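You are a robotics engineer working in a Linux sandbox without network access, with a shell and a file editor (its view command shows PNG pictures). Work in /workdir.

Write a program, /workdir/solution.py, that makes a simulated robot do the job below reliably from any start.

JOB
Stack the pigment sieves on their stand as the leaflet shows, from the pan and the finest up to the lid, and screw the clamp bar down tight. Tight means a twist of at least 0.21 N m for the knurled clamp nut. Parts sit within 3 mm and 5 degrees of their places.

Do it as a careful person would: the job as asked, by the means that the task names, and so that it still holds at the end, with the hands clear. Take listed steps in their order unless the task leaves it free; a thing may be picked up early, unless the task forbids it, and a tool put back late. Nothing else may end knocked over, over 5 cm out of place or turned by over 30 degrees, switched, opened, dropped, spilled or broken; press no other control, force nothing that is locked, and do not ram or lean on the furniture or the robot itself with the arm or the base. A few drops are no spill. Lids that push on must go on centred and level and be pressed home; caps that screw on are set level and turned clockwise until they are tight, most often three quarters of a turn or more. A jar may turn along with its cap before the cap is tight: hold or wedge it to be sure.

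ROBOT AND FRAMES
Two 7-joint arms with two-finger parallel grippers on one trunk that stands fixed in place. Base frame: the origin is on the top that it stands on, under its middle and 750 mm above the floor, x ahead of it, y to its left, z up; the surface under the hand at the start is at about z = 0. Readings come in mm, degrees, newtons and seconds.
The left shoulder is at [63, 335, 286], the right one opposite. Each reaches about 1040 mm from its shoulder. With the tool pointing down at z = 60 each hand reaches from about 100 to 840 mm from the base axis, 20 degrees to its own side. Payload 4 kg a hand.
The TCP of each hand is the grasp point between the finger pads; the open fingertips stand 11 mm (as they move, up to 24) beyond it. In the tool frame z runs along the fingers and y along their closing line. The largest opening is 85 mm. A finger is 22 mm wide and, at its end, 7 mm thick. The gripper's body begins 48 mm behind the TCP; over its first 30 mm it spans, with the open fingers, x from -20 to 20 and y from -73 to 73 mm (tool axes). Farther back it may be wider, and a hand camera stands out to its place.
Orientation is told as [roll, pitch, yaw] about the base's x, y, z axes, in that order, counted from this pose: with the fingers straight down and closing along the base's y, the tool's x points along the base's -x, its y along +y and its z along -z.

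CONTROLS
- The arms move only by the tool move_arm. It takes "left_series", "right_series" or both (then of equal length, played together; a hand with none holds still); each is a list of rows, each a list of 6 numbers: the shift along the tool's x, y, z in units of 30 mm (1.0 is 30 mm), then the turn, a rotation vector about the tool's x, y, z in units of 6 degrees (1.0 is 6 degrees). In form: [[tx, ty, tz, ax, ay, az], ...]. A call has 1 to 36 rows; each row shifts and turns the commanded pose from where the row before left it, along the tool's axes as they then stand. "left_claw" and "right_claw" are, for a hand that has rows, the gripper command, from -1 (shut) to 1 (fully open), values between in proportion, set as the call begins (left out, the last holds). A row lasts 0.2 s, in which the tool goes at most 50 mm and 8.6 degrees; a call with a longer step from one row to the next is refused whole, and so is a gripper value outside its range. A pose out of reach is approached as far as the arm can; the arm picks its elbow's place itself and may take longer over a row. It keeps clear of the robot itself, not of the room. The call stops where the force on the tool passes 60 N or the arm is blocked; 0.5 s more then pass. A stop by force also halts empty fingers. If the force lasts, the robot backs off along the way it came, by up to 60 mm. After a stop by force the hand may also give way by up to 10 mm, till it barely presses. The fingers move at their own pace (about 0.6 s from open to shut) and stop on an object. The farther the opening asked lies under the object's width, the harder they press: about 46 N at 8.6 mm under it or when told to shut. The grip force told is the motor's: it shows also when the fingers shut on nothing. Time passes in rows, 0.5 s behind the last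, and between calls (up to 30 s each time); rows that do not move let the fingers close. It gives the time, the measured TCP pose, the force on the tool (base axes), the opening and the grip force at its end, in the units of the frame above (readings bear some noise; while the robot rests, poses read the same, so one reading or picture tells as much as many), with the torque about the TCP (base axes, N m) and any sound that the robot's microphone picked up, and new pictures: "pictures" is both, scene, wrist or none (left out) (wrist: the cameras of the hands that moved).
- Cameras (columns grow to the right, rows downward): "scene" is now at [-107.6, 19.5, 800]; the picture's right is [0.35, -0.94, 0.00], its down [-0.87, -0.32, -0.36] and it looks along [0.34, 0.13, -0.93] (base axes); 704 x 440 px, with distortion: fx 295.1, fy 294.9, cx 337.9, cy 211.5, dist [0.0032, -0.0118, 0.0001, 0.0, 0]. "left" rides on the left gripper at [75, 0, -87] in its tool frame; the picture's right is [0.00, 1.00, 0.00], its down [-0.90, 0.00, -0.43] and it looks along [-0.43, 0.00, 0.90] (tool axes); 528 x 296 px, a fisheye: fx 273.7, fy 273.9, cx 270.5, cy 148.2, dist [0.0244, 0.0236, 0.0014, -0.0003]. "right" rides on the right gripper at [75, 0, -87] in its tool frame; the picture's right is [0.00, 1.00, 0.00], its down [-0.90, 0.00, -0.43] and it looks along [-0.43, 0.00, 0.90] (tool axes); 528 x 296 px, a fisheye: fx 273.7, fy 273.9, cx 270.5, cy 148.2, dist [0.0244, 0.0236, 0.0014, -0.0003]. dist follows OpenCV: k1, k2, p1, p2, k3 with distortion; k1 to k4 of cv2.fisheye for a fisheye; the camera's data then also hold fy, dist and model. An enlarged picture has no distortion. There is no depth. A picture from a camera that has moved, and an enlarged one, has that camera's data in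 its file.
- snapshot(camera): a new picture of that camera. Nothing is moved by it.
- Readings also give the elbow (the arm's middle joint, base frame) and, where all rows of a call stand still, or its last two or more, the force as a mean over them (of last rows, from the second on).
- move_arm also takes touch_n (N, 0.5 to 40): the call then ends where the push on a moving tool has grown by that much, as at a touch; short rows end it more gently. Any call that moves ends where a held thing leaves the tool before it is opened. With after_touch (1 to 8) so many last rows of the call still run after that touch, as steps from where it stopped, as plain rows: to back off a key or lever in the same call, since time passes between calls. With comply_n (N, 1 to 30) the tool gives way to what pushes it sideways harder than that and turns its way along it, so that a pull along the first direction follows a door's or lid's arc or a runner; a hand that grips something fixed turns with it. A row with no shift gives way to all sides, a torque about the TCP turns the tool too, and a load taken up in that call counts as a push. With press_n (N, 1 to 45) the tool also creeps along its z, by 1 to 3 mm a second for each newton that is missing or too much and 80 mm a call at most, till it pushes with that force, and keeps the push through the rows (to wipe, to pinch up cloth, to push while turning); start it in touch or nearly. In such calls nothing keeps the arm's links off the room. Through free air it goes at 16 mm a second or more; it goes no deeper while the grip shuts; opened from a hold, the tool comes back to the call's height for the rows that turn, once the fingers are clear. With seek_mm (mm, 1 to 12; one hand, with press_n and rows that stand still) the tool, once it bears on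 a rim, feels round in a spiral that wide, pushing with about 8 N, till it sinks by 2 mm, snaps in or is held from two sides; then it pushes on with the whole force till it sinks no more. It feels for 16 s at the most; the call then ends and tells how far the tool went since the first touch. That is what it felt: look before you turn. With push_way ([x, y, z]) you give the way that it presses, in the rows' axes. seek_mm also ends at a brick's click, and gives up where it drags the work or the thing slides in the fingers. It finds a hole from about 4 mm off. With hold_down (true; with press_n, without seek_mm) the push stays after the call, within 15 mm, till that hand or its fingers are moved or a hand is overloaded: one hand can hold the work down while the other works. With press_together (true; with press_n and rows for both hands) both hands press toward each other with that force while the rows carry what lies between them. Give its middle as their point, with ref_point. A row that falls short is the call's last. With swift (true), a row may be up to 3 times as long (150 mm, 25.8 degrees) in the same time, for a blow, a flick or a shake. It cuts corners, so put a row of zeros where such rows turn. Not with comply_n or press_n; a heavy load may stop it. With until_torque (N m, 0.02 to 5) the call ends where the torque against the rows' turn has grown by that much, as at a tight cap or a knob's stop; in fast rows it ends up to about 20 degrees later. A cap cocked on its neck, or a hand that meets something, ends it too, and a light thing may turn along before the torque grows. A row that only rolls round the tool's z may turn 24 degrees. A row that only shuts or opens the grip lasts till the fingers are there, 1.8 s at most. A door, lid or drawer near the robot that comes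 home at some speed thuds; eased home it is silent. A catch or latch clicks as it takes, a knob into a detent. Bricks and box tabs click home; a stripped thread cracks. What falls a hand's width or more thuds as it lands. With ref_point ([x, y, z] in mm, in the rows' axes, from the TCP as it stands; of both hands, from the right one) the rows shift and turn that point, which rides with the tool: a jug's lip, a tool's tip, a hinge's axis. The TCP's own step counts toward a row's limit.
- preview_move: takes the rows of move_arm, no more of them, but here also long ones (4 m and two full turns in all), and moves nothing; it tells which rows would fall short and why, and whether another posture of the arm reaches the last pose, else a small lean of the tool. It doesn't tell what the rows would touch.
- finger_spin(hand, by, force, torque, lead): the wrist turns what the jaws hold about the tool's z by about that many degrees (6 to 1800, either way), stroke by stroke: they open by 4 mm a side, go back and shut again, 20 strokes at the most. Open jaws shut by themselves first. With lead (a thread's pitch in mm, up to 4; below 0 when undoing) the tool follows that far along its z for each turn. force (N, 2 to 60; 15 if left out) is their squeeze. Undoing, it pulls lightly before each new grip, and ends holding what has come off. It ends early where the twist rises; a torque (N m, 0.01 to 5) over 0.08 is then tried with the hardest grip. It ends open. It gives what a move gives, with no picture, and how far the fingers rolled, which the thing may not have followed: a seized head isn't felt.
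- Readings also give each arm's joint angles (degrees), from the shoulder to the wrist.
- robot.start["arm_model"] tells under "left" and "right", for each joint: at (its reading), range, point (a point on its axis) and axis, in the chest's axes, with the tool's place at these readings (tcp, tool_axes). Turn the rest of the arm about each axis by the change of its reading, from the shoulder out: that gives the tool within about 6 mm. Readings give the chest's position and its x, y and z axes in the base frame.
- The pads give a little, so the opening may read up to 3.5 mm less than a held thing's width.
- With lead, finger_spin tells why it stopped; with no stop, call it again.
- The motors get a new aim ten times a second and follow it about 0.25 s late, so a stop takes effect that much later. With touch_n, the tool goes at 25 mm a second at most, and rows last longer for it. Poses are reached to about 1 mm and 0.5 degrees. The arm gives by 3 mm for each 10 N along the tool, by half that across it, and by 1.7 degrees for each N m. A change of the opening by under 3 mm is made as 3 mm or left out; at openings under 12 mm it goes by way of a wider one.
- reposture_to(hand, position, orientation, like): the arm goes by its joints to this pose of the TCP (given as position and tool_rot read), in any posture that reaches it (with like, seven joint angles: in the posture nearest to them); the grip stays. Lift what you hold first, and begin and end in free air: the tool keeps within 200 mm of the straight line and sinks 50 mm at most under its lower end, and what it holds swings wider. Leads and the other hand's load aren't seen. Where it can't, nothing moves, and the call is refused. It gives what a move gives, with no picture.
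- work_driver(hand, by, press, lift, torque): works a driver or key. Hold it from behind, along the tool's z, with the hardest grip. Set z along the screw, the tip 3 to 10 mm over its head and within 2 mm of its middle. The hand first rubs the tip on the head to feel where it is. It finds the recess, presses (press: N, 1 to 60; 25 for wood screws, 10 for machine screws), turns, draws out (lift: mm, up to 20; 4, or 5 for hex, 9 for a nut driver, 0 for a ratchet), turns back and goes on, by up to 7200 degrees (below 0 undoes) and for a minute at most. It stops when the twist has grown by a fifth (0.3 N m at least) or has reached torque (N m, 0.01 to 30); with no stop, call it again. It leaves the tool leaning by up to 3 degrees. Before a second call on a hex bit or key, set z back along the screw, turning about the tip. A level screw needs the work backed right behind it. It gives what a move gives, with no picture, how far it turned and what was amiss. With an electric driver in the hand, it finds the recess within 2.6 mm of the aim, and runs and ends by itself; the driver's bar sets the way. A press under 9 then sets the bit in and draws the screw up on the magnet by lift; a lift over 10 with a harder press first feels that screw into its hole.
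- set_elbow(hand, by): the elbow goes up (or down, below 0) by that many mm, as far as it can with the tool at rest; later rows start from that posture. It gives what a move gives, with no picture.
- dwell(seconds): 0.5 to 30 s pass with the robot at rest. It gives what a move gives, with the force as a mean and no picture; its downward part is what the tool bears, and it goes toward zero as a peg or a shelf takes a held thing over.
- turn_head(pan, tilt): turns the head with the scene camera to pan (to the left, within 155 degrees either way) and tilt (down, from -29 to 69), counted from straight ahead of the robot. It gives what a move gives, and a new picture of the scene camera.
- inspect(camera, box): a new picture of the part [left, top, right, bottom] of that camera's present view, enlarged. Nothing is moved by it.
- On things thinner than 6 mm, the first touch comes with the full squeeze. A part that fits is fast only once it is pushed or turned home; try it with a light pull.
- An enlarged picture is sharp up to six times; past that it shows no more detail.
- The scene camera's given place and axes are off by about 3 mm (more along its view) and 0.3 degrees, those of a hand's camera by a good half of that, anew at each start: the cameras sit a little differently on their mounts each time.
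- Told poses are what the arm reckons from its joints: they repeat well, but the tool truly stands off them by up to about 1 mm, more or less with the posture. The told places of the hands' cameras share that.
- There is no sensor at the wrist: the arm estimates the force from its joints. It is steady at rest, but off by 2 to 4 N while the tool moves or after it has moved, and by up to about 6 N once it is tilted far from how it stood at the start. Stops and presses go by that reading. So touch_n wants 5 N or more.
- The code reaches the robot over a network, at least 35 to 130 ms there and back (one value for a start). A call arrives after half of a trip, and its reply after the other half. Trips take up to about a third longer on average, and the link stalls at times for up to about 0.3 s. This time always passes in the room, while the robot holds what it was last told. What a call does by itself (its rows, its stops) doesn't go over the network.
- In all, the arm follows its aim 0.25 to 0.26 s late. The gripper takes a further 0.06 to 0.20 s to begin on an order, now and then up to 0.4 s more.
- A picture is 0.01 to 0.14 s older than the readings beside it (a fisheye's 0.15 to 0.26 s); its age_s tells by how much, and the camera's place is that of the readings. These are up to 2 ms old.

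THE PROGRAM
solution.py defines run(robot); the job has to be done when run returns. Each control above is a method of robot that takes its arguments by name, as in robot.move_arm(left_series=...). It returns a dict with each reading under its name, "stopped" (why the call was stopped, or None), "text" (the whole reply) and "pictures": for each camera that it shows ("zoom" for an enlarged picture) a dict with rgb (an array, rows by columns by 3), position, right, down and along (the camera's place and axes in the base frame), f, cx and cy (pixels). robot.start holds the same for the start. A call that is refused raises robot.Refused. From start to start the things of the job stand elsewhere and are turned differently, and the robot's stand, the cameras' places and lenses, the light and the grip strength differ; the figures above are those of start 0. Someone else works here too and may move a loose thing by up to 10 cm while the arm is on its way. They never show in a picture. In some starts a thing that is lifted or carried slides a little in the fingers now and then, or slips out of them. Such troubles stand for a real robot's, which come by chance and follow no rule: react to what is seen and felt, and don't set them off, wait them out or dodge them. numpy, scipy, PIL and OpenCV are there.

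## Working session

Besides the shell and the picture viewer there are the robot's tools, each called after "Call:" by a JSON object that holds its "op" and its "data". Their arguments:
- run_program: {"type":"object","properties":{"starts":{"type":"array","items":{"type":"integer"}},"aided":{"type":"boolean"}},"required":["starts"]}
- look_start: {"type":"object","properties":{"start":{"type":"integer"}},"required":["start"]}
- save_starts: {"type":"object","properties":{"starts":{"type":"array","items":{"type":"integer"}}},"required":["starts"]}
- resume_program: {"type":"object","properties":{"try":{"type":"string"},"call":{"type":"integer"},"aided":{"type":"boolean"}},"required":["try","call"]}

Start 0 reads:
time: 0.0
left_position: [459.1, 27.0, 374.1]
left_tool_rot: [0.0, 0.0, -0.1]
left_wrist_force: [0.0, 0.0, 0.0]
left_ft_torque: [0.0, 0.0, 0.0]
left_finger_gap: 85.0
left_gripper_force: 0.0
left_joint angles: [32.3, 26.8, -8.9, 59.5, 4.0, 93.9, 140.1]
left_elbow: [222.8, 234.1, 662.2]
right_position: [405.5, -362.4, 322.7]
right_tool_rot: [0.0, -0.1, -0.1]
right_wrist_force: [0.0, 0.0, 0.0]
right_ft_torque: [0.0, 0.0, 0.0]
right_finger_gap: 85.0
right_gripper_force: 0.1
right_joint angles: [111.5, -37.8, 75.8, 99.3, 36.5, 91.1, 141.5]
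right_elbow: [162.1, -562.1, 622.0]
chest position: [0.1, -0.1, 285.8]
chest axes: [[1.0, -0.0004, 0.0], [0.0004, 1.0, 0.0], [0.0, 0.0, 1.0]]
head pan, tilt: [20.4, 68.8]
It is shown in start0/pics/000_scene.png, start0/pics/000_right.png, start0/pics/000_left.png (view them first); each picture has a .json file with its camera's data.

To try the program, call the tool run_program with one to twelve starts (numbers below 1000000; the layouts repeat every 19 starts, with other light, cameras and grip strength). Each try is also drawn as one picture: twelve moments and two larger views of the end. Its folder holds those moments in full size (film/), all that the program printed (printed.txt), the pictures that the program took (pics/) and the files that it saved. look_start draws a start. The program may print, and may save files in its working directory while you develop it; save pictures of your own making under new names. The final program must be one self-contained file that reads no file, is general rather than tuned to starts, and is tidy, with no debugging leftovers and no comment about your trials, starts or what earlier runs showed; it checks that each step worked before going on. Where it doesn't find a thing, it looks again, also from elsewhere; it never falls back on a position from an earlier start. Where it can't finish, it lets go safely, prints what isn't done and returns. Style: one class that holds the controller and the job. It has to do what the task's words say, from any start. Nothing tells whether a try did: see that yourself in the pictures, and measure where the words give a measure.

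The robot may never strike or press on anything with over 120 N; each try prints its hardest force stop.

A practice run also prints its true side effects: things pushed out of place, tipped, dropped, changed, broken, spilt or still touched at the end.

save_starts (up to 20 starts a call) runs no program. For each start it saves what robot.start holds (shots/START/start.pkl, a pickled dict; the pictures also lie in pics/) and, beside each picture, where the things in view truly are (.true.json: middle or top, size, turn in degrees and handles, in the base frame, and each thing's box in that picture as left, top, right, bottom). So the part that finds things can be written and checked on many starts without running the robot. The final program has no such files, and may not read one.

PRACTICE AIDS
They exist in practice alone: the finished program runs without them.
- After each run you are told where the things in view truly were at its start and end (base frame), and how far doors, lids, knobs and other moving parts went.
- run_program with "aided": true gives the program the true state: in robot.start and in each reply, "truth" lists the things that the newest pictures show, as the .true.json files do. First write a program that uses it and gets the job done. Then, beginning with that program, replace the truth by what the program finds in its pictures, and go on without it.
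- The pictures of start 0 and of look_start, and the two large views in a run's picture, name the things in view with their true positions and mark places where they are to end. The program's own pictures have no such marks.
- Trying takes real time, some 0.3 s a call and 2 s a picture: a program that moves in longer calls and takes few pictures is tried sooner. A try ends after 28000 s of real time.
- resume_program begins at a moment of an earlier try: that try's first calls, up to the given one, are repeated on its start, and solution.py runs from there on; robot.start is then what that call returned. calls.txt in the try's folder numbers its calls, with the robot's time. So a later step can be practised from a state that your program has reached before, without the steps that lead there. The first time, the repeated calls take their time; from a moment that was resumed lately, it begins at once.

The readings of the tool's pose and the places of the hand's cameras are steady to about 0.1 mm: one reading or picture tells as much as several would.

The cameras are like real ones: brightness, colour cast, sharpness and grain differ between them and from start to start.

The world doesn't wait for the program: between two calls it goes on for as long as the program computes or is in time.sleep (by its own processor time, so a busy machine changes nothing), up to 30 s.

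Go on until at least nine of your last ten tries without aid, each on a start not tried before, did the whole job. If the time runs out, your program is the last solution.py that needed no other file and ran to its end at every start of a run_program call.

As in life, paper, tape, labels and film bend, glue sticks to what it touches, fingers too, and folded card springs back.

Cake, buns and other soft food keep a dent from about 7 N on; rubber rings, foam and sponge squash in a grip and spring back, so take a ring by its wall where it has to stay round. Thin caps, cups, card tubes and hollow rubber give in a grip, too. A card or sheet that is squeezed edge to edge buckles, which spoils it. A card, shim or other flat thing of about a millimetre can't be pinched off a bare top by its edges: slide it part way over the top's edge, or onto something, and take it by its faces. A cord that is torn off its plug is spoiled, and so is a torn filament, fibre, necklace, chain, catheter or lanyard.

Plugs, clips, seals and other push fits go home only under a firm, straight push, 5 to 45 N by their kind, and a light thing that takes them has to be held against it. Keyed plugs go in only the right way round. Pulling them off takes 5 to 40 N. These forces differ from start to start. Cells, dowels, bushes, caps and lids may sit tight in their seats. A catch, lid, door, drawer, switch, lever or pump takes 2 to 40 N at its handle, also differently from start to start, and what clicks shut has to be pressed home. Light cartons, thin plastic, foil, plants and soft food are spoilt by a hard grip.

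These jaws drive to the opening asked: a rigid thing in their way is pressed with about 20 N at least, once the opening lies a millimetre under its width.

```bash
cd /workdir; ls -laR . | head -50; cat start0/pics/*.json; nproc; free -g; python3 -c "import cv2, scipy, numpy; print(cv2.__version__, scipy.__version__, numpy.__version__)"
```

```text
.:
total 16
drwxr-xr-x  4 agent agent 4096 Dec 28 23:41 .
drwxr-xr-x 22 root  root  4096 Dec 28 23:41 ..
drwxr-xr-x  2 agent agent 4096 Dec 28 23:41 pics
drwxr-xr-x  3 agent agent 4096 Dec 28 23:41 start0

./pics:
total 8
drwxr-xr-x 2 agent agent 4096 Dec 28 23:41 .
drwxr-xr-x 4 agent agent 4096 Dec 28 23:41 ..

./start0:
total 12
drwxr-xr-x 3 agent agent 4096 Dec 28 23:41 .
drwxr-xr-x 4 agent agent 4096 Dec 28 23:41 ..
drwxr-xr-x 2 agent agent 4096 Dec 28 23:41 pics

./start0/pics:
total 920
drwxr-xr-x 2 agent agent   4096 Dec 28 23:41 .
drwxr-xr-x 3 agent agent   4096 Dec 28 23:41 ..
-rw-r--r-- 1 agent agent    268 Jan  1  1970 000_left.json
-rw-r--r-- 1 agent agent 259698 Jan  1  1970 000_left.png
-rw-r--r-- 1 agent agent    269 Jan  1  1970 000_right.json
-rw-r--r-- 1 agent agent 213733 Jan  1  1970 000_right.png
-rw-r--r-- 1 agent agent    267 Jan  1  1970 000_scene.json
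-rw-r--r-- 1 agent agent 439786 Jan  1  1970 000_scene.png
{"position": [384.1, 27.5, 461.4], "right": [0.001, 1.0, -0.0008], "down": [0.9027, -0.0005, 0.4303], "along": [0.4303, -0.0011, -0.9027], "f": 273.7, "cx": 270.5, "cy": 148.2, "fy": 273.9, "dist": [0.0244, 0.0236, 0.0014, -0.0003], "model": "fisheye", "age_s": 0.166}{"position": [330.3, -362.0, 410.6], "right": [0.0024, 1.0, 0.0005], "down": [0.9023, -0.0023, 0.4313], "along": [0.4313, -0.0006, -0.9023], "f": 273.7, "cx": 270.5, "cy": 148.2, "fy": 273.9, "dist": [0.0244, 0.0236, 0.0014, -0.0003], "model": "fisheye", "age_s": 0.18}{"position": [-107.6, 19.5, 800.0], "right": [0.3476, -0.9376, 0.0], "down": [-0.8739, -0.324, -0.3624], "along": [0.3398, 0.126, -0.932], "f": 295.1, "cx": 337.9, "cy": 211.5, "fy": 294.9, "dist": [0.0032, -0.0118, 0.0001, 0.0, 0], "model": "radial", "age_s": 0.023}2
               total        used        free      shared  buff/cache   available
Mem:               3           0           3           0           0           3
Swap:              0           0           0
4.12.0 1.16.1 2.3.5
```

View /workdir/start0/pics/000_scene.png

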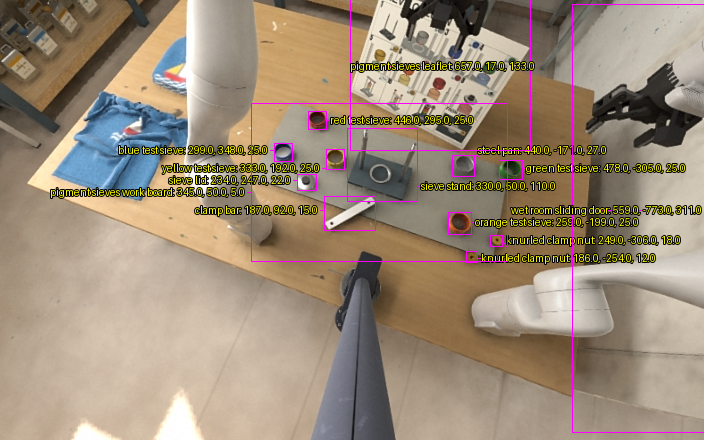

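View /workdir/start0/pics/000_left.png

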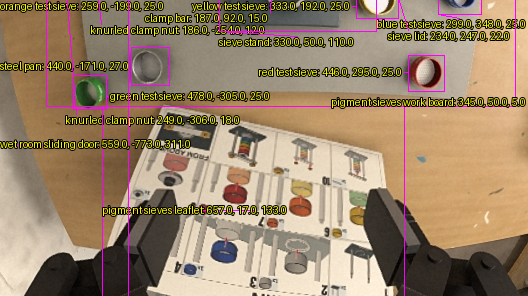

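View /workdir/start0/pics/000_right.png

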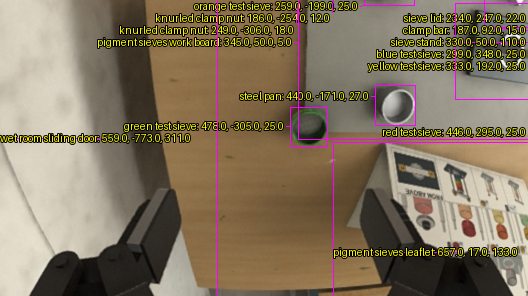

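Call:
{"op": "save_starts", "data": {"starts": [0,1,2,3,4,5,6,7,8,9,10,11,12,13,14,15,16,17,18]}}

```text
shots/0: start.pkl, pics/000_scene.true.json, pics/000_right.true.json, pics/000_left.true.json
shots/1: start.pkl, pics/000_scene.true.json, pics/000_right.true.json, pics/000_left.true.json
shots/2: start.pkl, pics/000_scene.true.json, pics/000_right.true.json, pics/000_left.true.json
shots/3: start.pkl, pics/000_scene.true.json, pics/000_right.true.json, pics/000_left.true.json
shots/4: start.pkl, pics/000_scene.true.json, pics/000_right.true.json, pics/000_left.true.json
shots/5: start.pkl, pics/000_scene.true.json, pics/000_right.true.json, pics/000_left.true.json
shots/6: start.pkl, pics/000_scene.true.json, pics/000_right.true.json, pics/000_left.true.json
shots/7: start.pkl, pics/000_scene.true.json, pics/000_right.true.json, pics/000_left.true.json
shots/8: start.pkl, pics/000_scene.true.json, pics/000_right.true.json, pics/000_left.true.json
shots/9: start.pkl, pics/000_scene.true.json, pics/000_right.true.json, pics/000_left.true.json
shots/10: start.pkl, pics/000_scene.true.json, pics/000_right.true.json, pics/000_left.true.json
shots/11: start.pkl, pics/000_scene.true.json, pics/000_right.true.json, pics/000_left.true.json
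shots/12: start.pkl, pics/000_scene.true.json, pics/000_right.true.json, pics/000_left.true.json
shots/13: start.pkl, pics/000_scene.true.json, pics/000_right.true.json, pics/000_left.true.json
shots/14: start.pkl, pics/000_scene.true.json, pics/000_right.true.json, pics/000_left.true.json
shots/15: start.pkl, pics/000_scene.true.json, pics/000_right.true.json, pics/000_left.true.json
shots/16: start.pkl, pics/000_scene.true.json, pics/000_right.true.json, pics/000_left.true.json
shots/17: start.pkl, pics/000_scene.true.json, pics/000_right.true.json, pics/000_left.true.json
shots/18: start.pkl, pics/000_scene.true.json, pics/000_right.true.json, pics/000_left.true.json
```

```bash
cd /workdir; ls shots/0 shots/0/pics; cat shots/0/pics/000_scene.true.json; echo; python3 -c "
import pickle
s=pickle.load(open('shots/0/start.pkl','rb'))
for k,v in s.items():
    if k=='pictures':
        for c,p in v.items(): print(c,{a:(b if a!='rgb' else b.shape) for a,b in p.items()})
    else: print(k,':',v)
"
```

```text
shots/0:
pics
start.pkl

shots/0/pics:
000_left.json
000_left.png
000_left.true.json
000_right.json
000_right.png
000_right.true.json
000_scene.json
000_scene.png
000_scene.true.json
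{"time_s": 0.0, "things": [{"name": "steel pan", "centre": [440.0, -171.0, 27.0], "size": [54.0, 54.0, 32.0], "yaw": -32.0, "tilt": 0, "foot_top_z": [11.0, 43.0], "box": [452, 155, 474, 176]}, {"name": "blue test sieve", "centre": [299.0, 348.0, 25.0], "size": [54.0, 54.0, 28.0], "yaw": 178.0, "tilt": 0, "foot_top_z": [11.0, 39.0], "box": [274, 143, 292, 161]}, {"name": "green test sieve", "centre": [478.0, -305.0, 25.0], "size": [54.0, 54.0, 28.0], "yaw": 174.0, "tilt": 0, "foot_top_z": [11.0, 39.0], "box": [499, 160, 522, 179]}, {"name": "yellow test sieve", "centre": [333.0, 192.0, 25.0], "size": [54.0, 54.0, 28.0], "yaw": 13.0, "tilt": 0, "foot_top_z": [11.0, 39.0], "box": [326, 149, 344, 169]}, {"name": "orange test sieve", "centre": [259.0, -199.0, 25.0], "size": [54.0, 54.0, 28.0], "yaw": -46.0, "tilt": 0, "foot_top_z": [11.0, 39.0], "box": [448, 212, 471, 234]}, {"name": "red test sieve", "centre": [446.0, 295.0, 25.0], "size": [54.0, 54.0, 28.0], "yaw": 177.0, "tilt": 0, "foot_top_z": [11.0, 39.0], "box": [308, 111, 326, 129]}, {"name": "sieve lid", "centre": [234.0, 247.0, 22.0], "size": [54.0, 54.0, 22.0], "yaw": -26.0, "tilt": 0, "foot_top_z": [11.0, 33.0], "box": [297, 174, 316, 190]}, {"name": "clamp bar", "centre": [187.0, 92.0, 15.0], "size": [152.0, 24.0, 12.0], "yaw": 140.0, "tilt": 8, "foot_top_z": [0.0, 31.0], "box": [324, 196, 375, 230]}, {"name": "knurled clamp nut", "centre": [186.0, -254.0, 12.0], "size": [28.0, 28.0, 14.0], "yaw": 93.0, "tilt": 43, "foot_top_z": [-4.0, 27.0], "box": [466, 251, 477, 262]}, {"name": "knurled clamp nut", "centre": [249.0, -306.0, 18.0], "size": [28.0, 28.0, 14.0], "yaw": 135.0, "tilt": 0, "foot_top_z": [11.0, 25.0], "box": [490, 235, 502, 246]}, {"name": "pigment sieves leaflet", "centre": [657.0, 17.0, 133.0], "size":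 [420.0, 193.0, 265.0], "yaw": -103.0, "tilt": 0, "foot_top_z": [0.0, 265.0], "box": [350, -14, 530, 150]}, {"name": "sieve stand", "centre": [330.0, 50.0, 110.0], "size": [170.0, 110.0, 199.0], "yaw": -90.0, "tilt": 0, "foot_top_z": [11.0, 210.0], "box": [347, 128, 417, 201]}, {"name": "pigment sieves work board", "centre": [345.0, 50.0, 5.0], "size": [720.0, 300.0, 10.0], "yaw": -90.0, "tilt": 0, "foot_top_z": [0.0, 11.0], "box": [251, 103, 507, 261]}, {"name": "wet room sliding door", "centre": [559.0, -773.0, 311.0], "handles": [[50.0, -709.0, 280.0]], "moves": "slides", "axis": [1.0, 0.0, 0.0], "now": 1060.0, "shut_open": [0.0, 1060.0], "box": [572, 4, 710, 432]}]}
stopped : None
text : time: 0.0
left_position: [459.1, 27.0, 374.1]
left_tool_rot: [0.0, 0.0, -0.1]
left_wrist_force: [0.0, 0.0, 0.0]
left_ft_torque: [0.0, 0.0, 0.0]
left_finger_gap: 85.0
left_gripper_force: 0.0
left_joint angles: [32.3, 26.8, -8.9, 59.5, 4.0, 93.9, 140.1]
left_elbow: [222.8, 234.1, 662.2]
right_position: [405.5, -362.4, 322.7]
right_tool_rot: [0.0, -0.1, -0.1]
right_wrist_force: [0.0, 0.0, 0.0]
right_ft_torque: [0.0, 0.0, 0.0]
right_finger_gap: 85.0
right_gripper_force: 0.1
right_joint angles: [111.5, -37.8, 75.8, 99.3, 36.5, 91.1, 141.5]
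right_elbow: [162.1, -562.1, 622.0]
chest position: [0.1, -0.1, 285.8]
chest axes: [[1.0, -0.0004, 0.0], [0.0004, 1.0, 0.0], [0.0, 0.0, 1.0]]
head pan, tilt: [20.4, 68.8]
time : 0.0
left_position : [459.1, 27.0, 374.1]
left_tool_rot : [0.0, 0.0, -0.1]
left_wrist_force : [0.0, 0.0, 0.0]
left_ft_torque : [0.0, 0.0, 0.0]
left_finger_gap : 85.0
left_gripper_force : 0.0
left_joint angles : [32.3, 26.8, -8.9, 59.5, 4.0, 93.9, 140.1]
left_elbow : [222.8, 234.1, 662.2]
right_position : [405.5, -362.4, 322.7]
right_tool_rot : [0.0, -0.1, -0.1]
right_wrist_force : [0.0, 0.0, 0.0]
right_ft_torque : [0.0, 0.0, 0.0]
right_finger_gap : 85.0
right_gripper_force : 0.1
right_joint angles : [111.5, -37.8, 75.8, 99.3, 36.5, 91.1, 141.5]
right_elbow : [162.1, -562.1, 622.0]
chest position : [0.1, -0.1, 285.8]
chest axes : [[1.0, -0.0004, 0.0], [0.0004, 1.0, 0.0], [0.0, 0.0, 1.0]]
head pan, tilt : [20.4, 68.8]
scene {'position': array([-107.6,   19.5,  800. ]), 'right': array([ 0.3476, -0.9376,  0.    ]), 'down': array([-0.8739, -0.324 , -0.3624]), 'along': array([ 0.3398,  0.126 , -0.932 ]), 'f': 295.1, 'cx': 337.9, 'cy': 211.5, 'fy': 294.9, 'dist': array([ 0.0032, -0.0118,  0.0001,  0.    ,  0.    ]), 'model': 'radial', 'age_s': 0.023, 'rgb': (440, 704, 3)}
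right {'position': array([ 330.3, -362. ,  410.6]), 'right': array([2.4e-03, 1.0e+00, 5.0e-04]), 'down': array([ 0.9023, -0.0023,  0.4313]), 'along': array([ 4.313e-01, -6.000e-04, -9.023e-01]), 'f': 273.7, 'cx': 270.5, 'cy': 148.2, 'fy': 273.9, 'dist': array([ 0.0244,  0.0236,  0.0014, -0.0003]), 'model': 'fisheye', 'age_s': 0.18, 'rgb': (296, 528, 3)}
left {'position': array([384.1,  27.5, 461.4]), 'right': array([ 1.e-03,  1.e+00, -8.e-04]), 'down': array([ 9.027e-01, -5.000e-04,  4.303e-01]), 'along': array([ 0.4303, -0.0011, -0.9027]), 'f': 273.7, 'cx': 270.5, 'cy': 148.2, 'fy': 273.9, 'dist': array([ 0.0244,  0.0236,  0.0014, -0.0003]), 'model': 'fisheye', 'age_s': 0.166, 'rgb': (296, 528, 3)}
arm_model : {'left': {'at': [32.28, 26.83, -8.89, 59.51, 4.0, 93.88, 140.09], 'range': [[-175.0, 175.0], [-126.0, 126.0], [-175.0, 175.0], [2.0, 145.0], [-175.0, 175.0], [-117.0, 117.0], [-175.0, 175.0]], 'point': [[60.0, 330.0, -128.3], [62.9, 334.5, 0.0], [146.5, 289.2, 187.8], [222.7, 233.7, 376.0], [378.0, 95.3, 390.7], [458.9, 27.3, 397.9], [458.9, 27.0, 230.5]], 'axis': [[0.0, 0.0, -1.0], [0.5341, 0.8454, 0.0], [0.3816, -0.2411, 0.8924], [0.6443, 0.7616, -0.0697], [0.7648, -0.6406, 0.0685], [0.6422, 0.7666, -0.0001], [0.0006, -0.0007, -1.0]], 'slides': [False, False, False, False, False, False, False], 'tcp': [459.0, 26.9, 88.4], 'tool_axes': [[-1.0, 0.0007, -0.0006], [0.0007, 1.0, -0.0007], [0.0006, -0.0007, -1.0]]}, 'right': {'at': [111.5, -37.83, 75.82, 99.33, 36.53, 91.07, 141.5], 'range': [[-175.0, 175.0], [-126.0, 126.0], [-175.0, 175.0], [2.0, 145.0], [-175.0, 175.0], [-117.0, 117.0], [-175.0, 175.0]], 'point': [[60.0, -330.0, -128.3], [65.0, -328.0, 0.0], [118.2, -445.8, 166.2], [162.3, -561.8, 336.1], [322.4, -428.5, 344.2], [405.3, -362.5, 346.3], [405.4, -362.3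, 178.8]], 'axis': [[0.0, 0.0, 1.0], [-0.9304, -0.3666, 0.0], [-0.2248, 0.5707, -0.7898], [-0.5087, 0.6226, 0.5947], [-0.7836, -0.6209, -0.0202], [-0.621, 0.7838, -0.0006], [-0.0017, -0.0006, 1.0]], 'slides': [False, False, False, False, False, False, False], 'tcp': [405.7, -362.2, 36.8], 'tool_axes': [[-1.0, 0.002, -0.0017], [0.002, 1.0, 0.0006], [0.0017, 0.0006, -1.0]]}}
```

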